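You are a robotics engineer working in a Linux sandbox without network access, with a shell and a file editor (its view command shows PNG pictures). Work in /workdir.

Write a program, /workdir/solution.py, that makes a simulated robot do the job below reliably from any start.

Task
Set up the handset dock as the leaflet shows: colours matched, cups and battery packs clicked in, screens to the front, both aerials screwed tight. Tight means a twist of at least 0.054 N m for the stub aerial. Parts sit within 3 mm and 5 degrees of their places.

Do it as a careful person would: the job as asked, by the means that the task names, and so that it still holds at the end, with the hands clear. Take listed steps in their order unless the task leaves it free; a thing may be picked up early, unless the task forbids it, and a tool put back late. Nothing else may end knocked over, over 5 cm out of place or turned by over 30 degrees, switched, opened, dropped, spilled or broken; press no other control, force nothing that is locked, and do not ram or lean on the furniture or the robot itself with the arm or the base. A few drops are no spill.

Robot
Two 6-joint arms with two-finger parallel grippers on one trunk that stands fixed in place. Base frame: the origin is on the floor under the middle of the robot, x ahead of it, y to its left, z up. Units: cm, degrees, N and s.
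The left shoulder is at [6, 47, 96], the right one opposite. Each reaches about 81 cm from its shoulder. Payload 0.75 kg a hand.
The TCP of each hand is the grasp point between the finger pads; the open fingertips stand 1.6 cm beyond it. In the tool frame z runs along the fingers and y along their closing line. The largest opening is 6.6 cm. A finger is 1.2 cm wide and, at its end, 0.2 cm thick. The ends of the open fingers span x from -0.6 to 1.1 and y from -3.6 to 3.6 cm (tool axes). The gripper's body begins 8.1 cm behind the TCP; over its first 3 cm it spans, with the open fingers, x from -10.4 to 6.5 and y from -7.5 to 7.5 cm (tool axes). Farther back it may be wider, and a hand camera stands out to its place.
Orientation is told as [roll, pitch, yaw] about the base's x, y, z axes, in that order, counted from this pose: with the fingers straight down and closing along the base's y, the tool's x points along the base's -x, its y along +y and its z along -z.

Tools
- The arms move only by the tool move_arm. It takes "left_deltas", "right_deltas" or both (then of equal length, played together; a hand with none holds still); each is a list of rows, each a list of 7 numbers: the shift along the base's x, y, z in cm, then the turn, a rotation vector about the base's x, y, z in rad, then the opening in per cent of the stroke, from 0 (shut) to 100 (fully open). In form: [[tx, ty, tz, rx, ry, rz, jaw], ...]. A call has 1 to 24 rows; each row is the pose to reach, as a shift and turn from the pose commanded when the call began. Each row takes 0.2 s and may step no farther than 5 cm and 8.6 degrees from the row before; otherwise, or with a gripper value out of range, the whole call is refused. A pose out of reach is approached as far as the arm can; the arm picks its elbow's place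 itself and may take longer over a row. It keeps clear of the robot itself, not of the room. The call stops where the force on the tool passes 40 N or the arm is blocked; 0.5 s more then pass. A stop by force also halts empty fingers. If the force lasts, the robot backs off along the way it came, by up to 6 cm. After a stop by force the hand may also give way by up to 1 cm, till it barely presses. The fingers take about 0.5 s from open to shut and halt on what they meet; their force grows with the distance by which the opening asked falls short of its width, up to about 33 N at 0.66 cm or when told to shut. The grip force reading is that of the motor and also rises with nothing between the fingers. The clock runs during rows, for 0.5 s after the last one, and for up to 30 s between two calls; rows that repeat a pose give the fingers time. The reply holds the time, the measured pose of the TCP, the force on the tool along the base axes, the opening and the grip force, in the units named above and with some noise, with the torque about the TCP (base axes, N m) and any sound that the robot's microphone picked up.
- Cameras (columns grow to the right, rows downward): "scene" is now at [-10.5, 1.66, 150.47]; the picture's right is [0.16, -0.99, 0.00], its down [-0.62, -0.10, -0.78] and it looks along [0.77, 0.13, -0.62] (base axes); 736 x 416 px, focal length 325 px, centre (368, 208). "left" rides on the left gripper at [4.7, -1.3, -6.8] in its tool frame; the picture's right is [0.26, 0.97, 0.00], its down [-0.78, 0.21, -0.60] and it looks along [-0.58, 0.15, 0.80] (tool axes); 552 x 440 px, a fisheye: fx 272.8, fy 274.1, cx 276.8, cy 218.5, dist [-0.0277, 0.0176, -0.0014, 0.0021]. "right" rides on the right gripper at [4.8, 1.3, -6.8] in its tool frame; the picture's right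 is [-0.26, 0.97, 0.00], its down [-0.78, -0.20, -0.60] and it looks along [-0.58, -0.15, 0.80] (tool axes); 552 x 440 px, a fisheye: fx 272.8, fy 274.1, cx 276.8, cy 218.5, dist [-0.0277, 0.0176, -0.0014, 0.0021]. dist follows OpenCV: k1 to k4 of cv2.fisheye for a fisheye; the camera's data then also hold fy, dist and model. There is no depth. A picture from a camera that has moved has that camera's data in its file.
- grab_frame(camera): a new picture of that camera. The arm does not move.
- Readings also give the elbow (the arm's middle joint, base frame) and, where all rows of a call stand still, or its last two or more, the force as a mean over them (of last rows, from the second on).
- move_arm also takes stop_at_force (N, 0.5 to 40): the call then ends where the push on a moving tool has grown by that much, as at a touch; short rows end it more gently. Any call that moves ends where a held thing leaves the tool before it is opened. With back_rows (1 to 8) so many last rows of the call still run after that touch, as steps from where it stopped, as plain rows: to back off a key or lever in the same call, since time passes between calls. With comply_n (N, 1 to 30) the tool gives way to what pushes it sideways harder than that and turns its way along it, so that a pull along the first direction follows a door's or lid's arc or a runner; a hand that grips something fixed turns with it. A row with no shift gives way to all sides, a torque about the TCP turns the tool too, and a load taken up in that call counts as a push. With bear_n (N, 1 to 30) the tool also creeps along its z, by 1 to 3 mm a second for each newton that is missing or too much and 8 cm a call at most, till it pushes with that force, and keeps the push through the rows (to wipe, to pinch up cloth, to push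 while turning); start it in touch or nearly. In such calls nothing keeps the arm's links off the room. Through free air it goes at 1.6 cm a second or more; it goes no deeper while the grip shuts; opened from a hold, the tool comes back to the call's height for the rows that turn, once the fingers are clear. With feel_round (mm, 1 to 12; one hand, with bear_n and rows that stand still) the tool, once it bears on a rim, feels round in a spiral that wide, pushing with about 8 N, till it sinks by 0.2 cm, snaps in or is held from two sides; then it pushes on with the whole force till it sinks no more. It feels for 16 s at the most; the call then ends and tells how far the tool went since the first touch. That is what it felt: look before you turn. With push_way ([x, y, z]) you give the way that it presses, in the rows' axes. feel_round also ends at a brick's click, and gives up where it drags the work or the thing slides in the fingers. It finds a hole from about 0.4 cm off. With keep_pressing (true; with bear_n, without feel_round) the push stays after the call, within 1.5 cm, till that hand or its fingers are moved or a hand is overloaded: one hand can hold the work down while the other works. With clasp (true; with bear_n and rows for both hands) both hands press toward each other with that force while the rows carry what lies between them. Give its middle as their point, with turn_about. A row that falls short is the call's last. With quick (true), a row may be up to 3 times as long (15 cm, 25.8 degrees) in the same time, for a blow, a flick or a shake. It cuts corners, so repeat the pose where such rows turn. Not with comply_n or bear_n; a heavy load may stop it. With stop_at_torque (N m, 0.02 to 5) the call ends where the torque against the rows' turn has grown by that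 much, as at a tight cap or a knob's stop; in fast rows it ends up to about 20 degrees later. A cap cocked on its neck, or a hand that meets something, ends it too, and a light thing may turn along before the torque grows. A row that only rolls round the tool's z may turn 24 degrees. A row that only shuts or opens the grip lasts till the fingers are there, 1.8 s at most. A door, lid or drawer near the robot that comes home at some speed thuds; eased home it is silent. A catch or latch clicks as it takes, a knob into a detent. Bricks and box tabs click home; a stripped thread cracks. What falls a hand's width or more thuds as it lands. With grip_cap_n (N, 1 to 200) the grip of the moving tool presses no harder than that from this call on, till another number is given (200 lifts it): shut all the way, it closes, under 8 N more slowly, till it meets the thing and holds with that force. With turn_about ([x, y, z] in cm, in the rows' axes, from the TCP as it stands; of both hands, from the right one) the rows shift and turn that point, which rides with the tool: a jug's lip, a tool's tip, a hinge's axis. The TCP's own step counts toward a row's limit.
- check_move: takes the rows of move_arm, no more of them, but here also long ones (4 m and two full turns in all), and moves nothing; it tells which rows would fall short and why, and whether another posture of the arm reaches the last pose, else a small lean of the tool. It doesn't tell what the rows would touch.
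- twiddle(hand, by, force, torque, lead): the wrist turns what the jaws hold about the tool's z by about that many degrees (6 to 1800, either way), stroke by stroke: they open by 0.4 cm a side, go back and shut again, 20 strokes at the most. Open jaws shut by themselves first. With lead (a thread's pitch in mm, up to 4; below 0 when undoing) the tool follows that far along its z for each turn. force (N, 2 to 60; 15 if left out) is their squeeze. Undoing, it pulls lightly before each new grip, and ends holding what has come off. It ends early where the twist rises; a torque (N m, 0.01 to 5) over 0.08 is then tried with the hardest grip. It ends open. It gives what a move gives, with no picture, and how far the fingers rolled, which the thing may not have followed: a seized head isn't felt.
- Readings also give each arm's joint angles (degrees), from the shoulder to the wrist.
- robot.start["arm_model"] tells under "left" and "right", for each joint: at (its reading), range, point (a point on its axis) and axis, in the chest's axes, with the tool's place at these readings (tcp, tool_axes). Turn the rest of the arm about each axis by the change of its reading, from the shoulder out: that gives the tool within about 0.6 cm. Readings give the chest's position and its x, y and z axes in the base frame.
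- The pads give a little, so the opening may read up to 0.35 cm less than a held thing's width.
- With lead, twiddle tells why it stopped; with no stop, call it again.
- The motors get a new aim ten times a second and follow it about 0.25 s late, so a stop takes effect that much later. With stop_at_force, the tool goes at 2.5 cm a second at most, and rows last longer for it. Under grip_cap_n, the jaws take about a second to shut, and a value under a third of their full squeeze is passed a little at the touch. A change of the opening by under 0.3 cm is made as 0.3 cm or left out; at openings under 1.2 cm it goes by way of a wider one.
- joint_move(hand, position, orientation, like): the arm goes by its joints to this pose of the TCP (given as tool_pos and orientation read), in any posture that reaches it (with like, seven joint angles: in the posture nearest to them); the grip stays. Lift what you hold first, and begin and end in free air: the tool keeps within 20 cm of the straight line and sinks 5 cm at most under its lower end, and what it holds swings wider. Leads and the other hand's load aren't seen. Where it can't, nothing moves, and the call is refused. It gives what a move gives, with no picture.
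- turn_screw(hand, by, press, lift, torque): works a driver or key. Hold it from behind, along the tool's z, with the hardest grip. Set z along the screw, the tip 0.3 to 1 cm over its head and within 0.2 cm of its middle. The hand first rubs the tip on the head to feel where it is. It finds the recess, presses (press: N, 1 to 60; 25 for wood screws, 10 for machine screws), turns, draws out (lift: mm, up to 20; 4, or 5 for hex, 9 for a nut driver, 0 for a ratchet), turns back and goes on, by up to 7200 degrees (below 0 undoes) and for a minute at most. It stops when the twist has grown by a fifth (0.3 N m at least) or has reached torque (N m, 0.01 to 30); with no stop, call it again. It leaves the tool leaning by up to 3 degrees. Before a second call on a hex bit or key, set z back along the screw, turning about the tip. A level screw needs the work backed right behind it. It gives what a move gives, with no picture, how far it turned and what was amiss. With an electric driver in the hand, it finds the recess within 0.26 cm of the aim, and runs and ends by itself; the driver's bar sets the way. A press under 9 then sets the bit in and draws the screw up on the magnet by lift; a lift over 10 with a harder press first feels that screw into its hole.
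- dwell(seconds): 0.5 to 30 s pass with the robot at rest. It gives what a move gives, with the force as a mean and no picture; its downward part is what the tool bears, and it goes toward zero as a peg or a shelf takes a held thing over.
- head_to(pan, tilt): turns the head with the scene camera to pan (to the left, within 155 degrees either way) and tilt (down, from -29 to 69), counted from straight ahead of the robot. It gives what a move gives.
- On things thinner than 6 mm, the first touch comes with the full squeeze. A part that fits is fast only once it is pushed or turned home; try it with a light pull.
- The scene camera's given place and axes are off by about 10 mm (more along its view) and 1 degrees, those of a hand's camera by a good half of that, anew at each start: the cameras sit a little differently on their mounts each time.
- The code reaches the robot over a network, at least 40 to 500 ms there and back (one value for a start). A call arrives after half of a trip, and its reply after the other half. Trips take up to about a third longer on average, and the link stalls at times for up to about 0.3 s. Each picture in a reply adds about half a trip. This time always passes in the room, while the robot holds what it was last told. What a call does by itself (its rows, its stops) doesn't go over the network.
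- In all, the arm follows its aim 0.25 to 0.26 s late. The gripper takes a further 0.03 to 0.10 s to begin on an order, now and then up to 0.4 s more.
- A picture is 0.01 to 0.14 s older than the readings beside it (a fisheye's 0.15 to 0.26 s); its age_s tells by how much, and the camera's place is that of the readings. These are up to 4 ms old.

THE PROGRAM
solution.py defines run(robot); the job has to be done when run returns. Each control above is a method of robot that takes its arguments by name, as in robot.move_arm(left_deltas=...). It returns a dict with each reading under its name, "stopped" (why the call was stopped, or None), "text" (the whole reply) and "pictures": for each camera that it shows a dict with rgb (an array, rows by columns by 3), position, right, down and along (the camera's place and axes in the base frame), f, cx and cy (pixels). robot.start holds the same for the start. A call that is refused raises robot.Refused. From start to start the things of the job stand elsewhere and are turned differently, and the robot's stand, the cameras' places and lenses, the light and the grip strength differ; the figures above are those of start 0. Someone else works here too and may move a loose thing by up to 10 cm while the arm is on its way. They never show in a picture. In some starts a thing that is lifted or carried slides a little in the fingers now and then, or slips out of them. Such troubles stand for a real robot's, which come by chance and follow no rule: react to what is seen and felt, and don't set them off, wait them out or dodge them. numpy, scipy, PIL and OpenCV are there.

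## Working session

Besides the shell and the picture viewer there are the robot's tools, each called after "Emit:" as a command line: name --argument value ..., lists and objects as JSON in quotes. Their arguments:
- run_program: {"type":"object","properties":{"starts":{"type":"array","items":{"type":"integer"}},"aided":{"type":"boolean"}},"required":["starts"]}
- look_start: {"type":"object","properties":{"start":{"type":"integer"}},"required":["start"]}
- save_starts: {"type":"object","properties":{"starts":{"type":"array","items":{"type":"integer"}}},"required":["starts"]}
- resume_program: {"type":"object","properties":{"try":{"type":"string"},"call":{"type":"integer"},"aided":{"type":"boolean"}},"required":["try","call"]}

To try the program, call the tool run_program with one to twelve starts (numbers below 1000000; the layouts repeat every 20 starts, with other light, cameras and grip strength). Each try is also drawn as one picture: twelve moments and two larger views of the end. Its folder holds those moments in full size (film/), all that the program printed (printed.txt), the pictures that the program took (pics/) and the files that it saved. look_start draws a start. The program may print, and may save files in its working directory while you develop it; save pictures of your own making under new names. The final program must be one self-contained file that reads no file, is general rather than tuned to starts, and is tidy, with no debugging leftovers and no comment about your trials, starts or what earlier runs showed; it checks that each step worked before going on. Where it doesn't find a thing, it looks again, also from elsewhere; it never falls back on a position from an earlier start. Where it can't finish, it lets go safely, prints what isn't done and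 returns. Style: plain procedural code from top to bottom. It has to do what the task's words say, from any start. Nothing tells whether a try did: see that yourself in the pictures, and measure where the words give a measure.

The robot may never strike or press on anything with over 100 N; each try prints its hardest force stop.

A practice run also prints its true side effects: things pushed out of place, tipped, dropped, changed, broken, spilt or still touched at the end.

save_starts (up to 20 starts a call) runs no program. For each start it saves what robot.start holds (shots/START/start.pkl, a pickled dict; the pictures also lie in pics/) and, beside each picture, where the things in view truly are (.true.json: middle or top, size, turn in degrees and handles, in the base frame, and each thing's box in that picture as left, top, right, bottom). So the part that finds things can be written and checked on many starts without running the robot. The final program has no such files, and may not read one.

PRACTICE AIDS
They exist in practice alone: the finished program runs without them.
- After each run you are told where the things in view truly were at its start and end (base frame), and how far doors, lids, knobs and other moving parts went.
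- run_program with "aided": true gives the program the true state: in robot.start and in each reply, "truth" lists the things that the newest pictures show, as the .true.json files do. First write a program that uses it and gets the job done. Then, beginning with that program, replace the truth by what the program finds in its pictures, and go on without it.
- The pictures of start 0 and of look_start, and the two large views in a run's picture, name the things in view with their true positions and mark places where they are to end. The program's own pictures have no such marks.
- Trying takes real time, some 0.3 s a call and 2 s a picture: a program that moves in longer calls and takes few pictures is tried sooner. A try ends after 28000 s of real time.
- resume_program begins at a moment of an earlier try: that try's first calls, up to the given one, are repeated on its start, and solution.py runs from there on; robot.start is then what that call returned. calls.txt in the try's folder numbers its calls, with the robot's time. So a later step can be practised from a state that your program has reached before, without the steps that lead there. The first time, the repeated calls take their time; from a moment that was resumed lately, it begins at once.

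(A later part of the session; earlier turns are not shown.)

```bash
cd /workdir; ls; ls src dev; wc -l src/*; cat src/a_base.py
```

```text
dev
keep
pics
runs
shots
solution.py
src
start0
summ.py
dev:
arm0.py
base.py
crop.py
dry.py
e1.py
e2.py
e3.py
e4.py
ed.py
fit1.py
kin.py
lg.sh
lib1.py
mk.sh
mont.py
off.py
plot.py
shapes0.py
tru.py
vis0.py
vis1.py
x1.py
x2.py
x3.py
x4.py
x5.py

src:
a_base.py
b_shapes.py
c_vision.py
d_motion.py
dev.py
e_a_plan.py
e_b_handle.py
e_c_job.py
  154 src/a_base.py
  176 src/b_shapes.py
  408 src/c_vision.py
  377 src/d_motion.py
   59 src/dev.py
  112 src/e_a_plan.py
  160 src/e_b_handle.py
   56 src/e_c_job.py
 1502 total
"""Sets up the handset dock as its leaflet shows.

The dock is found with the scene camera and then serves to calibrate both arms and their
cameras. All poses are told in the frame in which the dock stood at first: the origin on the
board under its middle, x to its back, y to bay A, z up. Lengths are in cm, angles in rad.
"""
import cv2
import numpy as np
from scipy.linalg import block_diag
from scipy.optimize import least_squares
from scipy.spatial.transform import Rotation

HANDS = ("left", "right")
X, Y, Z = np.eye(3)
RANDOM = np.random.default_rng(1)
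LINK = {}      # the robot and its last readings
ARM = {}       # for each hand: calibration, commanded joints and opening
THINGS = {}    # every thing by its name: its shape and where it is
cv2.setNumThreads(1)


# ---------------------------------------------------------------- frames

def frame(axes=np.eye(3), place=(0, 0, 0)):
    axes, place = np.asarray(axes, float), np.asarray(place, float)
    pose = np.zeros(np.broadcast_shapes(axes.shape[:-2], place.shape[:-1]) + (4, 4))
    pose[..., :3, :3], pose[..., :3, 3], pose[..., 3, 3] = axes, place, 1
    return pose


def shift(*place):
    return frame(place=place)


def rot(vector):
    vector = np.asarray(vector, float)
    return Rotation.from_rotvec(vector.reshape(-1, 3)).as_matrix().reshape(vector.shape + (3,))


def turn(axis, degrees):
    return frame(rot(np.multiply.outer(np.radians(degrees), axis)))


def inv(pose):
    back = np.swapaxes(pose[..., :3, :3], -1, -2)
    return frame(back, -(back @ pose[..., :3, 3:])[..., 0])


def apply(pose, points):
    points = np.asarray(points, float)
    if points.ndim == 1:
        return pose[..., :3, :3] @ points + pose[..., :3, 3]
    return points @ np.swapaxes(pose[..., :3, :3], -1, -2) + pose[..., None, :3, 3]


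def moved(pose, step, pivot):
    """The pose shifted by step[:3] and turned by the vector step[3:] about the pivot."""
    step = np.asarray(step, float)
    axes = rot(step[..., 3:])
    return frame(axes, step[..., :3] + pivot - (axes @ np.asarray(pivot, float)[..., None])[..., 0]) @ pose


def between(first, second, point=(0, 0, 0)):
    """The shift of a point that rides on the pose, and the turn, from the first pose to the second."""
    swing = Rotation.from_matrix(second[:3, :3] @ first[:3, :3].T).as_rotvec()
    return np.r_[apply(second, point) - apply(first, point), swing]


def norm(vector):
    return np.linalg.norm(vector, axis=-1)


def unit(vector):
    return vector / (norm(vector)[..., None] + 1e-12)


def grid(*axes):
    return np.stack(np.meshgrid(*axes, indexing="ij"), -1).reshape(-1, len(axes))


# ---------------------------------------------------------------- the arms

SHOULDER = {"left": shift(6, 47, 96), "right": shift(6, -47, 96)}
JOINT_SIGNS = {"left": np.array([-1, 1, 1, -1, 1, -1]), "right": np.ones(6)}
UPPER_ARM, FOREARM, HAND_LENGTH = np.array([5.955, 0, 30]), 30.0, 19.98
STRAIGHT_DOWN = np.diag([-1.0, 1, -1])
MOUNT = {"left": frame(rot([-0.5435, -0.4187, 1.2644]), [4.667, -1.242, -6.841]),
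         "right": frame(rot([-0.4479, -0.5825, 1.7594]), [4.674, 1.295, -6.809])}
STIFFNESS = np.array([50, 270, 260, 12, 42, 12])               # N m / rad
PLAY = np.radians([0.28, 0.7, 0.3, 0.05, 0.03, 0.15])          # how far each joint trails its aim
CLOSE_ENOUGH = np.radians([0.05, 0.08, 0.08, 0.15, 0.12, 0.2])
PARKED = np.radians([0, -22, 103, 0, 80, 0])
WIDEST = 6.6
PAD = np.array([0.2, 0, 1.0])                                  # where the pads bear, in tool axes
FINGER = np.array([[1.68, 0.43, 0.03, 0.5], [-1, 1.33, 0.28, 1.45], [-3, 2.0, 0.47, 2.3],
                   [-5, 2.68, 0.66, 3.9], [-8.1, 2.68, 0.3, 3.9]])   # z, half width, inner and outer face


def links(joints):
    """Elbow, wrist and tool pose as seen from the shoulder."""
    def about(axis, k):
        return rot(joints[..., k, None] * axis)
    axes = about(Z, 0) @ about(Y, 1)
    elbow = axes @ UPPER_ARM
    axes = axes @ about(Y, 2)
    wrist = elbow + FOREARM * axes[..., 2]
    axes = axes @ about(Z, 3) @ about(Y, 4) @ about(Z, 5)
    return elbow, wrist, frame(axes, wrist + HAND_LENGTH * axes[..., 2])


def solve_joints(pose):
    """Joint angles for a tool pose as seen from the shoulder; nan where it is out of reach."""
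    wrist = pose[..., :3, 3] - HAND_LENGTH * pose[..., :3, 2]
    upper, kink = norm(UPPER_ARM), np.arctan2(UPPER_ARM[0], UPPER_ARM[2])
    cosine = (norm(wrist) ** 2 - upper ** 2 - FOREARM ** 2) / (2 * upper * FOREARM)
    bend = np.arccos(np.clip(cosine, -1, 1))
    waist = np.arctan2(wrist[..., 1], wrist[..., 0])
    lift = (np.arctan2(norm(wrist[..., :2]), wrist[..., 2]) - kink
            - np.arctan2(FOREARM * np.sin(bend), upper + FOREARM * np.cos(bend)))
    forearm = rot(waist[..., None] * Z) @ rot((lift + bend + kink)[..., None] * Y)
    rest = np.swapaxes(forearm, -1, -2) @ pose[..., :3, :3]
    joints = np.stack([waist, lift, bend + kink, np.arctan2(rest[..., 1, 2], rest[..., 0, 2]),
                       np.arccos(np.clip(rest[..., 2, 2], -1, 1)), np.arctan2(rest[..., 2, 1], -rest[..., 2, 0])], -1)
    return np.where(np.abs(cosine)[..., None] <= 1, joints, np.nan)


def sensed(hand):
    """The joint angles that the motors report."""
    reading = LINK["reading"]
    axes = Rotation.from_euler("xyz", reading[hand + "_orientation"], degrees=True).as_matrix() @ STRAIGHT_DOWN
    return solve_joints(inv(SHOULDER[hand]) @ frame(axes, reading[hand + "_tool_pos"]))


def tool(hand, joints=None):
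    """Where the tool truly is when the motors report these joint angles."""
    joints = sensed(hand) if joints is None else joints
    return ARM[hand]["base"] @ links(joints + ARM[hand]["offset"])[2]


def joints_for(hand, pose):
    return solve_joints(inv(ARM[hand]["base"]) @ pose) - ARM[hand]["offset"]


def strain(joints, straightest=35):
    """A cost that grows towards the joints' limits and the stretched arm, and is infinite beyond."""
    angle = np.degrees(joints)
    lowest, highest = np.array([-100, -90, straightest, -165, 20, -165]), np.array([100, 66, 150, 165, 112, 165])
    room = np.minimum(angle - lowest, highest - angle)
    cost = (np.maximum(1 - room / [10, 6, 25, 25, 15, 20], 0) ** 2).sum(-1)
    return np.where((room >= 0).all(-1), cost, np.inf)


def opening(hand):
    return LINK["reading"][hand + "_finger_gap"]
```

```bash
cd /workdir; cat src/b_shapes.py
```

```text
# ---------------------------------------------------------------- the kit

PAINT = dict(blue=(42, 70, 118), green=(42, 92, 58), yellow=(140, 115, 40), black=(34, 35, 36), orange=(180, 110, 62),
             grey=(60, 64, 69), hole=(16, 16, 17), brass=(125, 105, 48), wood=(128, 115, 87), table=(122, 117, 88))
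TINTS = ("other", "blue", "green", "yellow", "black", "orange")
ROUNDING = dict(handset=0.12, cup=0.1, pack=0.1, fixture=0.05)     # radius of the edges
BAYS = {"blue": 11.0, "green": 1.0, "yellow": -9.0}
STUDS = {"left": (4.43, 14.8), "right": (4.43, -14.8)}
DOCK_TOP, POCKET_DEPTH, CUP_FLOOR, NUT_HEIGHT, STUD_HEIGHT = 2.92, 0.68, 0.78, 0.28, 1.05
BOARD_LOW, BOARD_HIGH, BOARD_THICKNESS = np.array([-18.5, -43]), np.array([11.5, 43]), 0.6


def box(x0, x1, y0, y1, z0, z1, paint):
    return False, np.minimum([x0, y0, z0], [x1, y1, z1]), np.maximum([x0, y0, z0], [x1, y1, z1]), paint


def rod(x, y, radius, z0, z1, paint):
    return True, np.array([x - radius, y - radius, z0]), np.array([x + radius, y + radius, z1]), paint


def dock_solids():
    top, floor = DOCK_TOP, DOCK_TOP - POCKET_DEPTH
    solids = [box(side * 6, side * 1.95, -16.5, 16.5, 0, top, "grey") for side in (-1, 1)]
    cuts = [-16.5] + sorted(y + side * 3.14 for y in BAYS.values() for side in (-1, 1)) + [16.5]
    solids += [box(-1.95, 1.95, cuts[k], cuts[k + 1], 0, floor if k % 2 else top, "grey") for k in range(7)]
    for colour, y in BAYS.items():
        solids += [box(-5.02, -2.38, y - 4.1, y + 3.13, top, top + 0.01, colour), rod(-3.6, y - 5, 0.42, top, top + 0.01, "hole")]
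        solids += [box(-0.31, 0.31, y + k - 0.16, y + k + 0.16, floor, floor + 0.02, "brass") for k in (-0.8, 0, 0.8)]
    for x, y in STUDS.values():
        solids += [rod(x, y, 0.52, top, top + NUT_HEIGHT, "brass"), rod(x, y, 0.2, top, top + STUD_HEIGHT, "brass")]
    return solids


def cup_solids(colour):
    solids = [box(-1.9, 1.9, -3.1, 3.1, 0, CUP_FLOOR, colour), box(-1.9, -1.42, -2.62, 2.62, CUP_FLOOR, 2.55, colour),
              box(1.42, 1.9, -2.62, 2.62, CUP_FLOOR, 3.87, colour), box(1.65, 1.9, -2.62, 2.62, 3.87, 4.2, colour)]
    for side in (-1, 1):
        solids += [box(-1.9, 1.9, side * 3.1, side * 2.62, CUP_FLOOR, 3.87, colour),
                   box(-1.9, 1.9, side * 3.1, side * 2.85, 3.87, 4.2, colour)]
    return solids


def handset_solids(colour):
    solids = [box(-1.3, 0.42, -2.6, 2.6, 0, 13, colour), box(0.42, 1.3, -2.6, 2.6, 0, 4.09, colour),
              box(0.42, 1.3, -2.6, 2.6, 10.32, 13, colour), box(0.42, 0.44, -1.54, 1.54, 4.44, 9.97, "black"),
              box(1.3, 1.31, -0.91, 0.91, 10.74, 11.38, "orange")]
    return solids + [box(0.42, 1.3, side * 2.6, side * 1.89, 4.09, 10.32, colour) for side in (-1, 1)]


def pack_solids():
    return [box(0, 1.15, -1.77, 1.77, -3, 3, "black"), box(1.15, 1.8, -2.1, 2.1, -3.3, 3.3, "black"),
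            box(1.8, 1.81, -0.97, 0.97, 2.25, 3.18, "orange")]


def outline(solids):
    """Rows for points along all edges: place, direction, the way into the solid, and how far a rod's sides stand off."""
    rows = []
    for is_rod, low, high, _ in solids:
        size, middle = high - low, (low + high) / 2
        spacing = max(0.2, size.max() / 100)
        run = [low[k] + size[k] * (np.arange(n) + 0.5) / n for k, n in enumerate((size / spacing + 0.63).astype(int))]
        ends = [[low[k], high[k]] if size[k] > 0.03 else [middle[k]] for k in range(3)]
        if is_rod:
            for angle, z in grid(np.arange(20) * np.pi / 10, ends[2]):
                out = np.array([np.cos(angle), np.sin(angle), 0])
                rows.append([*(middle * [1, 1, 0] + out * size[0] / 2 + z * Z), *np.cross(Z, out), *(np.sign(middle[2] - z) * Z - out), 0])
            rows += [[*middle[:2], z, *Z, 0, 0, 0, side * size[0] / 2] for z in run[2] for side in (-1, 1)]
        else:
            for k, along in enumerate(np.eye(3)):
                rows += [[*point, *along, *np.sign(middle - point) * (1 - along), 0]
                         for point in grid(*ends[:k], run[k], *ends[k + 1:])]
    return np.array(rows)


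def add_thing(name, kind, solids):
    low, high = np.array([solid[1] for solid in solids]), np.array([solid[2] for solid in solids])
    paints = [solid[3] for solid in solids]
    THINGS[name] = dict(
        name=name, kind=kind, low=low, high=high, is_rod=np.array([solid[0] for solid in solids]),
        paint=np.log(np.array([PAINT[paint] for paint in paints]) + 10.0),
        tint=np.array([TINTS.index(paint) if paint in TINTS else 0 for paint in paints]),
        outline=outline(solids), middle=(low.min(0) + high.max(0)) / 2, half=(high.max(0) - low.min(0)) / 2,
        on=None, at=None, done=False)


def add_kit():
    add_thing("table", "ground", [box(-22, 50, -65, 65, -3, -BOARD_THICKNESS, "table")])
    add_thing("board", "ground", [box(BOARD_LOW[0], BOARD_HIGH[0], BOARD_LOW[1], BOARD_HIGH[1], -BOARD_THICKNESS, 0, "wood")])
    add_thing("rack", "fixture", [box(-12, -9, -38.5, -22.5, 0, 2.15, "wood")])
    add_thing("dock", "fixture", dock_solids())
    for thing in THINGS.values():
        thing["at"] = np.eye(4)
    for colour in BAYS:
        add_thing(colour + " handset", "handset", handset_solids(colour))
        add_thing(colour + " cup", "cup", cup_solids(colour))
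        add_thing(colour + " stylus", "stylus", [rod(0, 0, 0.37, 0, 8.4, colour), rod(0, 0, 0.49, 8.4, 9.9, colour)])
    for number in "123":
        add_thing("pack " + number, "pack", pack_solids())
    for number in "12":
        add_thing("aerial " + number, "aerial", [rod(0, 0, 0.77, 0, 1.4, "black"), rod(0, 0, 0.54, 1.4, 9.1, "black")])


def of_kind(*kinds):
    return [thing for thing in THINGS.values() if thing["kind"] in kinds]


def parts():
    return of_kind("handset", "cup", "stylus", "pack", "aerial")


def anchor(name):
    """The pose of what a thing rides on: a hand, another thing, or (None) the room."""
    if name in HANDS:
        return tool(name)
    return np.eye(4) if name is None else where(THINGS[name])


def where(thing):
    return anchor(thing["on"]) @ thing["at"]


def set_pose(thing, pose):
    thing["at"] = inv(anchor(thing["on"])) @ pose


def attach(thing, name, pose=None):
    pose = where(thing) if pose is None else pose
    thing["on"] = name
    set_pose(thing, pose)


def rides_on(thing, name):
    return thing["on"] == name or (thing["on"] in THINGS and rides_on(THINGS[thing["on"]], name))


def is_placed(thing):
    return thing["at"] is not None and (thing["on"] not in THINGS or is_placed(THINGS[thing["on"]]))


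def placed():
    return [thing for thing in THINGS.values() if is_placed(thing)]


def centre(thing):
    return apply(where(thing), thing["middle"])


def corners(thing):
    return thing["middle"] + thing["half"] * grid(*[(-1, 1)] * 3)


def ground_height(places):
    """The height of the table, the board or the dock under these places."""
    on_board = ((places[..., :2] > BOARD_LOW) & (places[..., :2] < BOARD_HIGH)).all(-1)
    on_dock = (np.abs(apply(inv(where(THINGS["dock"])), places)[..., :2]) < THINGS["dock"]["half"][:2]).all(-1)
    return np.where(on_dock, DOCK_TOP, np.where(on_board, 0, -BOARD_THICKNESS))


# For each kind, the ways it can rest: which of its axes then points up, and what it costs to set it down so.
RESTS = dict(handset=[(X, 0.0), (Z, 0.5), (-X, 0.2), (Y, None), (-Y, None)],
             cup=[(Z, 0.0), (Y, 0.3), (-Y, 0.3), (X, 0.3), (-X, 0.3), (-Z, None)],
             pack=[(X, 0.0), (-X, None), (Z, 1.0), (-Z, 1.0)],
             aerial=[(Z, 0.5), (X, None)],
             stylus=[(Z, None), (X, 1.0)])


def resting(thing, up, places):
    """Poses of the thing with this axis up and its middle over the places (x, y, yaw in degrees)."""
    tip = np.cross(up, Z) * np.pi / 2 if abs(up @ Z) < 0.5 else X * np.pi * (up @ Z < 0)
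    spots = places * [1, 1, 0]
    spots[:, 2] = ground_height(spots) + abs(up @ thing["half"])
    if thing["kind"] == "stylus" and up @ Z > 0.5:
        spots[:, 2] += 0.4
    return frame(place=spots) @ turn(Z, places[:, 2]) @ frame(rot(tip)) @ shift(*-thing["middle"])
```

```bash
cd /workdir; cat src/c_vision.py
```

```text
# ---------------------------------------------------------------- pictures

def project(picture, points):
    """Pixels of points that are given in the camera's axes."""
    x, y, z = points[..., 0], points[..., 1], points[..., 2]
    if "dist" in picture:
        k1, k2, k3, k4 = picture["dist"]
        off_axis = np.hypot(x, y) + 1e-9
        angle = np.minimum(np.arctan2(off_axis, z), 1.7)
        square = angle * angle
        scale = angle * (1 + square * (k1 + square * (k2 + square * (k3 + square * k4)))) / off_axis
    else:
        scale = 1 / np.maximum(z, 1e-3)
    return np.stack([picture["f"] * scale * x + picture["cx"], picture.get("fy", picture["f"]) * scale * y + picture["cy"]], -1)


def pixels(picture, points):
    return project(picture, apply(inv(picture["pose"]), points))


def lookup(image, places):
    """The image at these pixels; beyond the frame, at its border."""
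    height, width = image.shape[:2]
    return image[np.clip(places[..., 1] + 0.5, 0, height - 1).astype(int), np.clip(places[..., 0] + 0.5, 0, width - 1).astype(int)]


def paint_hull(image, places, value, grow=0):
    hull = cv2.convexHull(np.clip(places, -2000, 2000).round().astype(np.int32))
    cv2.fillConvexPoly(image, hull, value)
    if grow:
        cv2.polylines(image, [hull], True, value, 2 * grow + 1)


def given_pose(picture):
    left, _, right = np.linalg.svd(np.stack([picture["right"], picture["down"], picture["along"]], 1))
    return frame(left @ right, picture["position"])


def grab(camera):
    picture = dict(LINK["robot"].grab_frame(camera=camera)["pictures"][camera])
    picture["log"] = cv2.GaussianBlur(np.log(np.asarray(picture["rgb"], np.float32) + 10), (0, 0), 0.6)
    picture["hidden"] = np.ones(picture["log"].shape[:2], np.uint8)
    picture["hidden"][4:-4, 4:-4] = 0
    picture["pose"] = given_pose(picture)
    dev_picture(camera, picture)  # DEV
    return picture


def look(hand):
    """A picture from the hand's camera, with its true pose and with what the robot hides marked."""
    picture, arm = grab(hand), ARM[hand]
    picture["joints"] = solve_joints(inv(SHOULDER[hand]) @ picture["pose"] @ inv(arm["given_mount"]))
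    picture["pose"] = tool(hand, picture["joints"]) @ arm["mount"]
    hidden = picture["hidden"]
    rows, columns = np.indices(hidden.shape)
    hidden[np.hypot(columns - picture["cx"], rows - picture["cy"]) > 276] = 1
    heights = np.linspace(FINGER[0, 0], FINGER[-1, 0], 16)
    half, inner, outer = (np.interp(-heights, -FINGER[:, 0], FINGER[:, k]) for k in (1, 2, 3))
    for side in (-1, 1):
        rings = np.stack([np.c_[PAD[0] + edge * half, side * (opening(hand) / 2 + face), heights]
                          for edge in (-1, 0, 1) for face in (inner, outer)], 1)
        rings = project(picture, apply(inv(arm["mount"]), rings))
        for k in range(len(rings) - 1):
            paint_hull(hidden, rings[k:k + 2].reshape(-1, 2), 1, 4)
    other = other_hand(hand)
    centres, radii = arm_spheres(other, sensed(other)[None], opening(other))
    for point, radius in zip(apply(inv(picture["pose"]), centres[0]), radii):
        if point[2] > radius:
            place = project(picture, point).round().astype(int)
            cv2.circle(hidden, tuple(place.tolist()), int(1.2 * picture["f"] * (radius + 0.7) / norm(point)), 1, -1)
    return picture


def tints(picture):
    """For each pixel, its number in TINTS; the board's wood tells the light and the colour cast."""
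    if "tints" not in picture:
        places = pixels(picture, grid(np.arange(-17, 11, 1.0), np.arange(-42, 43, 1.0), [0.0]))
        seen = lookup(picture["log"], places[lookup(picture["hidden"], places) == 0]) - np.log(np.array(PAINT["wood"]) + 10)
        seen = seen[np.ptp(seen, axis=1) < 0.35]
        if len(seen) > 30:
            LINK["light"] = np.median(seen[seen.mean(1) >= np.percentile(seen.mean(1), 60)], 0)
        red, green, blue = np.moveaxis(picture["log"] - LINK.get("light", 0), -1, 0)
        picture["tints"] = np.select(
            [(blue - red > 0.4) & (blue - green > 0.18), (green - red > 0.25) & (green - blue > 0.12),
             (red - green > 0.29) & (green - blue > 0.18), green - blue > 0.5,
             (red + green + blue < 3 * np.log(72)) & (green - blue < 0.22)],
            [TINTS.index(name) for name in ("blue", "green", "orange", "yellow", "black")], 0).astype(np.uint8)
    return picture["tints"]


# ---------------------------------------------------------------- what the things should look like

def cast_at(thing, eye, rays):
    """Which rays (in the thing's axes) meet it, how far away, on which solid and with which normal."""
    inverse = 1 / np.where(np.abs(rays) < 1e-9, 1e-9, rays)
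    first, second = ((thing["middle"] + side * thing["half"] - eye) * inverse for side in (-1, 1))
    index = np.flatnonzero(np.maximum(np.minimum(first, second).max(1), 0) <= np.maximum(first, second).min(1))
    rays, inverse = rays[index], inverse[index, None]
    first, second = (thing["low"] - eye) * inverse, (thing["high"] - eye) * inverse
    near, far = np.minimum(first, second), np.maximum(first, second)
    rods, middles = thing["is_rod"], (thing["low"] + thing["high"]) / 2
    if rods.any():
        offset, radius = eye[:2] - middles[rods, :2], (thing["high"] - thing["low"])[rods, 0] / 2
        square, along = norm(rays[:, :2])[:, None] ** 2 + 1e-12, rays[:, :2] @ offset.T
        root = along ** 2 - square * (norm(offset) ** 2 - radius ** 2)
        near[:, rods, :2] = np.where(root > 0, (-along - np.sqrt(np.abs(root))) / square, np.inf)[..., None]
        far[:, rods, :2] = ((np.sqrt(np.abs(root)) - along) / square)[..., None]
    depth = near.max(2)
    depth[(depth > far.min(2)) | (depth < 0)] = np.inf
    hit = np.flatnonzero(np.isfinite(depth.min(1)))
    solid = depth[hit].argmin(1)
    depth, face, rays = depth[hit, solid], near[hit, solid].argmax(1), rays[hit]
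    curved = unit((eye + rays * depth[:, None] - middles[solid]) * [1, 1, 0])
    normal = np.where((rods[solid] & (face < 2))[:, None], curved, -np.sign(rays) * np.eye(3)[face])
    return index[hit], depth, solid, normal


def cast(scene, eye, rays):
    """What each ray meets first in a scene, which is a list of things with their poses."""
    count = len(rays)
    seen = dict(depth=np.full(count, 1e3), paint=np.full((count, 3), 4.9), tint=np.zeros(count, int),
                normal=np.zeros((count, 3)), name=np.full(count, "", object))
    for thing, pose in scene:
        index, depth, solid, normal = cast_at(thing, (eye - pose[:3, 3]) @ pose[:3, :3], rays @ pose[:3, :3])
        nearer = depth < seen["depth"][index]
        index, solid = index[nearer], solid[nearer]
        seen["depth"][index], seen["normal"][index] = depth[nearer], normal[nearer] @ pose[:3, :3].T
        seen["paint"][index], seen["tint"][index], seen["name"][index] = thing["paint"][solid], thing["tint"][solid], thing["name"]
    return seen


def present_scene():
    return [(thing, where(thing)) for thing in placed()]


def visible_edges(picture, camera, scene, thing):
    """The points of the thing's outline that should show as edges, with the change of colour across each."""
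    pose, eye, into_camera = where(thing), camera[:3, 3], inv(camera)
    points, along = apply(pose, thing["outline"][:, :3]), thing["outline"][:, 3:6] @ pose[:3, :3].T
    inward, radius = thing["outline"][:, 6:9] @ pose[:3, :3].T, thing["outline"][:, 9]
    points = points + radius[:, None] * unit(np.cross(along, points - eye))
    places = project(picture, apply(into_camera, points))
    across = np.cross(along, unit(points - eye))
    keep = (lookup(picture["hidden"], places) == 0) & (norm(across) > 0.3)
    points, along, inward, radius, across = points[keep], along[keep], inward[keep], radius[keep], unit(across[keep])
    distance = norm(points - eye)
    step = np.maximum(0.035, 0.0025 * distance)
    both = cast(scene, eye, unit(np.vstack([points - eye + side * step[:, None] * across for side in (1, -1)])))
    one, two = ({key: half[k] for key, value in both.items() for half in [np.split(value, 2)]} for k in (0, 1))
    ahead, slack = distance - np.minimum(one["depth"], two["depth"]), 0.12 + 5 * step
    keep = (ahead < slack) & ((ahead > -slack) | (radius != 0)) & ((one["name"] == thing["name"]) | (two["name"] == thing["name"]))
    colour = one["paint"] - two["paint"]
    shade = np.log((1.63 + np.maximum(one["normal"][:, 2], -0.4)) / (1.63 + np.maximum(two["normal"][:, 2], -0.4)))
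    keep &= ((np.abs(colour).max(1) > 0.05) | (norm(one["normal"] - two["normal"]) > 0.7)
             | ((np.abs(one["depth"] - two["depth"]) > 0.5) & (np.abs(shade) > 0.1)))
    cut = (inward * across).sum(1, keepdims=True)
    points = points + ROUNDING.get(thing["kind"], 0) * (cut - np.clip(cut, -1, 1)) * across
    points, along, across = points[keep], along[keep], across[keep]
    places = project(picture, apply(into_camera, points))
    normal = unit(project(picture, apply(into_camera, points + 0.01 * along)) - places)[:, ::-1] * [-1, 1]
    rate = ((project(picture, apply(into_camera, points + 0.01 * across)) - places) * normal).sum(1)[:, None] / 0.01
    return dict(points=points, places=places, normal=normal * np.sign(rate), rate=across * np.abs(rate),
                colour=colour[keep], shade=shade[keep])


def edge_response(picture, edges, reach):
    """How well the picture shows each expected edge at offsets across it, and how much each edge counts."""
    offsets = np.arange(-reach - 1, reach + 1.1, 0.5)
    line = edges["places"][:, None] + offsets[:, None] * edges["normal"][:, None]
    profile = 0
    for aside in (-1.5, 0, 1.5):
        places = (line + aside * edges["normal"][:, None, ::-1] * [-1, 1]).astype(np.float32)
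        profile = profile + cv2.remap(picture["log"], places, None, cv2.INTER_LINEAR, borderMode=cv2.BORDER_REPLICATE) / 3
    change = profile[:, 4:] - profile[:, :-4]
    hue = edges["colour"] - edges["colour"].mean(1, keepdims=True)
    light, vivid = edges["colour"].mean(1) + edges["shade"], norm(hue) > 0.3
    trust = np.where(np.abs(light) > 0.25, light, 0) * np.where(vivid, 0.3, 1)
    response = (change * hue[:, None]).sum(2) + trust[:, None] * change.mean(2)
    response /= np.maximum(0.7 * (norm(hue) ** 2 + trust * light), 1e-3)[:, None]
    plain = (norm(hue) < 0.15) & (trust == 0)
    response[plain] = np.abs(change[plain].mean(2)) / 0.25
    return offsets[2:-2], np.maximum(response, 0), np.where(vivid, 1, np.clip(np.abs(light), 0.3, 1) * np.where(plain, 0.5, 1))


def likeliest_edge(offsets, response, expected, blur):
    """The offset of the best edge near the expected one, and how sure it is."""
    left, middle, right = response[:, :-2], response[:, 1:-1], response[:, 2:]
    score = ((middle >= left) & (middle > right)) * np.minimum(middle, 1) ** 1.5
    score = score * np.exp(-0.5 * ((offsets[1:-1] - expected[:, None]) / blur) ** 2)
    best = np.arange(len(score)), score.argmax(1)
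    fine = 0.5 * (left[best] - right[best]) / np.minimum(left[best] - 2 * middle[best] + right[best], -1e-6)
    return offsets[1:-1][best[1]] + 0.5 * np.clip(fine, -1, 1), score[best] ** 2 / (score.sum(1) + 0.05)


def leeway(place, angle, axes=np.eye(3)):
    """The weights that hold a pose to its expected place (cm) and turn (degrees) along these axes."""
    return block_diag(*(axes / (np.ones(3) * spread) ** 2 @ axes.T for spread in (place, np.radians(angle))))


FIXED = leeway(1e-3, 1e-2)
SLIDING = leeway([0.7, 0.7, 0.03], [0.2, 0.2, 8])
LOOSE = leeway(0.5, 6)
CAMERA_LEEWAY = leeway(0.06, 0.15)


def fit(pictures, movable, blur=6, camera_leeway=CAMERA_LEEWAY):
    """Moves things, given with their leeway, till their edges lie on those of the pictures.

    Each gets its "support", the share of its edges that were found, and "shown", how many were looked for.
    Returns the cameras' poses, which give way a little too.
    """
    things = [thing for thing, _ in movable]
    poses = [where(thing) for thing in things] + [picture["pose"] for picture in pictures]
    pivots = [centre(thing) for thing in things] + [picture["pose"][:3, 3] for picture in pictures]
    prior = block_diag(*[weights for _, weights in movable], *[camera_leeway] * len(pictures))
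    steps = np.zeros((len(poses), 6))
    cameras = poses[len(things):]
    for width in np.r_[np.geomspace(blur, 1, 1 + int(np.ceil(np.log(blur) / 0.6))), 1]:
        scene, found = present_scene(), []
        for j, k in grid(np.arange(len(things)), np.arange(len(things), len(poses))):
            edges = visible_edges(pictures[k - len(things)], cameras[k - len(things)], scene, things[j])
            if len(edges["points"]):
                slopes = np.zeros((len(edges["points"]), len(poses), 6))
                for index, sign in ((j, 1), (k, -1)):
                    slopes[:, index] = sign * np.c_[edges["rate"], np.cross(edges["points"] - pivots[index], edges["rate"])]
                offsets, response, weight = edge_response(pictures[k - len(things)], edges, int(2 * width + 2))
                found.append((slopes.reshape(len(weight), -1), response, weight, np.full(len(weight), j)))
        if not found:
            for thing in things:
                thing.update(support=0, shown=0)
            break
        slopes, response, weight, owner = (np.concatenate(column) for column in zip(*found))
        change = np.zeros(steps.size)
        for _ in range(3):
            target, sure = likeliest_edge(offsets, response, slopes @ change, width)
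            weighted = slopes.T * weight * sure / (2 * width) ** 2
            change = np.linalg.solve(weighted @ slopes + prior, weighted @ target - prior @ steps.ravel())
        steps += change.reshape(-1, 6)
        met = (response * (np.abs(offsets - (slopes @ change)[:, None]) < 0.8)).max(1) > 0.4
        for j, thing in enumerate(things):
            set_pose(thing, moved(poses[j], steps[j], pivots[j]))
            thing["shown"] = (weight ** 2)[owner == j].sum()
            thing["support"] = (weight ** 2 * met)[owner == j].sum() / (thing["shown"] + 3)
        cameras = [moved(*triple) for triple in zip(poses, steps, pivots)][len(things):]
    dev_fit(pictures, movable, poses, steps)  # DEV
    return cameras


def colour_match(pictures, thing):
    """The share of the thing's visible surface that has the colour it should have."""
    points = apply(where(thing), thing["middle"] + thing["half"] * RANDOM.uniform(-1, 1, (800, 3)))
    scene, right, looked_at = present_scene(), 0, 0
    for picture in pictures:
        eye, places = picture["pose"][:3, 3], pixels(picture, points)
        seen = cast(scene, eye, unit(points - eye))
        visible = (seen["name"] == thing["name"]) & (seen["tint"] > 0) & (lookup(picture["hidden"], places) == 0)
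        right += (visible & (lookup(tints(picture), places) == seen["tint"])).sum()
        looked_at += visible.sum()
    return right / (looked_at + 10)


# ---------------------------------------------------------------- searching pictures

def climb(score, poses, spread, point, rounds=5, brood=250):
    """The best pose that random steps of shrinking size, turning about a point of the pose, lead to."""
    for k in range(rounds):
        best = poses[np.argsort(-score(poses))[:8]]
        parents = best[RANDOM.integers(len(best), size=brood)]
        steps = RANDOM.normal(size=(brood, 6)) * spread * 0.1 ** (k / rounds)
        poses = np.concatenate([best, moved(parents, steps, apply(parents, point))])
    scores = score(poses)
    return poses[scores.argmax()], scores.max()


def dock_likeness(picture, views):
    """For poses of the dock in the camera's axes, how well its colours and the wood about it match the picture."""
    if "pattern" not in LINK:
        points = np.r_[grid(np.arange(-9, 9.1, 2.0), np.arange(-19.25, 20, 3.5), [DOCK_TOP]),
                       grid([-4.4, -3.0], np.add.outer(list(BAYS.values()), [-3.2, -1.8, 1.0, 2.3]).ravel(), [DOCK_TOP])]
        paint = cast([(THINGS[name], np.eye(4)) for name in ("board", "dock")], 1e2 * Z, unit(points - 1e2 * Z))["paint"]
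        LINK["pattern"] = points, paint
    points, paint = LINK["pattern"]
    if "soft" not in picture:
        picture["soft"] = cv2.GaussianBlur(picture["log"], (0, 0), 1.5)
    places = project(picture, apply(views, points))
    shown = (lookup(picture["hidden"], places) == 0)[..., None]
    count = shown.sum(1, keepdims=True) + 1e-6
    seen, due = ((colours - (colours * shown).sum(1, keepdims=True) / count) * shown
                 for colours in (lookup(picture["soft"], places), paint))
    seen, due = (colours - 0.6 * colours.mean(2, keepdims=True) for colours in (seen, due))
    match = (seen * due).sum((1, 2)) / np.sqrt((seen ** 2).sum((1, 2)) * (due ** 2).sum((1, 2)) + 1e-6)
    return match * np.minimum(count.ravel() / len(points) * 2, 1)


def evidence(picture, thing):
    """An image that is 1 where the thing's colour shows unexplained, -1 where it can't be, and 0 where unknown."""
    own = tints(picture) == thing["tint"][0]
    covered, explained = np.zeros((2,) + own.shape, np.uint8)
    for other, pose in present_scene():
        if other["kind"] != "ground" and other is not thing:
            for low, high, tint in zip(other["low"], other["high"], other["tint"]):
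                places = pixels(picture, apply(pose, grid(*np.linspace(low, high, 3).T)))
                paint_hull(covered, places, 1)
                if tint == thing["tint"][0]:
                    paint_hull(explained, places, 1, 2)
    image = np.where(own, 1.0 - explained, np.where(np.isin(tints(picture), thing["tint"]), 0, 0.7 * covered - 1))
    if thing["tint"][0] == TINTS.index("black"):
        image[own & (covered > 0)] *= 0.3
    return (image * (1 - picture["hidden"])).astype(np.float32)


def silhouette_score(thing, pictures, images, poses):
    """The evidence inside the thing's outline less that close around it, summed over the pictures."""
    inner = thing["half"] * ([0.68, 0.68, 1] if thing["is_rod"][0] else 1)
    points, areas, is_outer = [], [], []
    for outer, k, side in grid([0, 1], np.arange(3), [-1, 1]):
        half = inner + outer * np.clip(0.7 * inner, 0.6, 1.2)
        counts = np.clip(np.ceil(half * 1.3), 2, 6).astype(int)
        face = grid(*[[side] if j == k else (2 * np.arange(n) + 1) / n - 1 for j, n in enumerate(counts)]) * half
        points.append(face + thing["middle"])
        areas.append(np.tile(side * np.eye(3)[k] * half.prod() / half[k] / len(face), (len(face), 1)))
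        is_outer += [outer == 1] * len(face)
    points, areas, is_outer = np.vstack(points), np.vstack(areas), np.array(is_outer)
    total = np.zeros(len(poses))
    for picture, image in zip(pictures, images):
        views = inv(picture["pose"]) @ poses
        eyes = inv(views)[:, :3, 3] - thing["middle"]
        seen = lookup(image, project(picture, apply(views, points)))
        seen = np.where(is_outer, -0.6 * np.maximum(seen, 0), seen + 0.6 * np.maximum(seen, 0))
        total += (np.maximum(unit(eyes) @ areas.T, 0) * seen).sum(1) * np.minimum(35 / norm(eyes), 1) ** 2
    return total / (norm(areas[~is_outer]).sum() / 4)


def rest_leeway(thing, pose):
    if thing["kind"] == "stylus" and pose[2, 2] > 0.7:
        return leeway([0.7, 0.7, 0.1], [3, 3, 1])
    if thing["is_rod"][0] and pose[2, 2] < 0.7:
        return leeway([0.7, 0.7, 0.2], [2, 2, 8])
    return SLIDING


def is_confirmed(thing):
    return thing["support"] > 0.6 and thing["shown"] > 15


def rough_guesses(thing, pictures, images, low, high):
    """The likeliest resting poses of the thing within these bounds, by its outline alone, with their merits."""
    def score(poses):
        return silhouette_score(thing, pictures, images, poses)
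    spacing = 0.4 if thing["is_rod"][0] else 0.8
    places = grid(np.arange(low[0], high[0], spacing), np.arange(low[1], high[1], spacing), [0.0])
    guesses = []
    for up in [up for up in (X, Y, Z) if any(abs(up @ rest) for rest, _ in RESTS[thing["kind"]])]:
        middles = places + np.outer(ground_height(places) + up @ thing["half"], Z)
        seen = np.array([lookup(image, pixels(picture, middles)) for picture, image in zip(pictures, images)])
        votes = seen.sum(0) + 1.3 * RANDOM.random(len(places))
        if thing["kind"] == "handset":
            votes += cv2.dilate(seen.sum(0).reshape(len(np.unique(places[:, 0])), -1), np.ones((7, 7))).ravel()
        likely = places[np.argsort(-votes)[:min(450, (votes > 1.31).sum() + 1)]]
        yaws = [0] if thing["is_rod"][0] and up is Z else np.arange(0, 180, 15)
        poses = resting(thing, up, (likely[:, None] + np.outer(yaws, Z)).reshape(-1, 3))
        scores = score(poses)
        for _ in range(3):
            if len(poses):
                near = norm(apply(poses, thing["middle"]) - apply(poses[scores.argmax()], thing["middle"])) < 4
                seeds = poses[near][np.argsort(-scores[near])[:8]]
                guesses.append(climb(score, seeds, [0.6, 0.6, 0, 0, 0, 0.12], thing["middle"], 4, 80))
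                poses, scores = poses[~near], scores[~near]
    return sorted(guesses, key=lambda guess: -guess[1])


def best_flip(thing, pose, pictures):
    """Fits the thing each way round that has this outline. Returns the best credit and its pose, or (0, None)."""
    best = 0, None
    for flip in [np.eye(4), turn(X, 180)] + ([] if thing["is_rod"][0] else [turn(Y, 180), turn(Z, 180)]):
        flipped = pose @ shift(*thing["middle"]) @ flip @ shift(*-thing["middle"])
        if thing["is_rod"][0] and flipped[2, 2] < -0.7:
            continue
        set_pose(thing, flipped)
        fit(pictures, [(thing, rest_leeway(thing, flipped))], 4)
        match = colour_match(pictures, thing)
        credit = thing["shown"] * (thing["support"] - 0.45) * match ** 2
        dev_note("   guess", thing["name"], centre(thing), where(thing)[2, :3], thing["support"], thing["shown"], match, credit)  # DEV
        if is_confirmed(thing) and match > 0.45 and credit > best[0]:
            best = credit, where(thing)
    return best


def search(thing, pictures, low=BOARD_LOW, high=BOARD_HIGH):
    """Looks for the thing, resting in any way, within these bounds. Tells whether it was found."""
    thing.update(on=None, at=None)
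    images = [evidence(picture, thing) for picture in pictures]
    credit, found, first_merit = 0, None, 0
    for pose, merit in rough_guesses(thing, pictures, images, low, high)[:5]:
        if merit < max(0.25, 0.8 * first_merit):
            break
        middle = apply(pose, thing["middle"])
        if found is not None and norm(middle - apply(found, thing["middle"])) > 4:
            continue
        views = [picture for picture, image in zip(pictures, images) if silhouette_score(thing, [picture], [image], pose[None]) > 0.15]
        views = sorted(views, key=lambda picture: norm(picture["pose"][:3, 3] - middle))[:4]
        new_credit, fitted = best_flip(thing, pose, views) if views else (0, None)
        if new_credit > credit:
            credit, found, first_merit = new_credit, fitted, max(first_merit, merit)
    thing["at"] = found
    return found is not None
```

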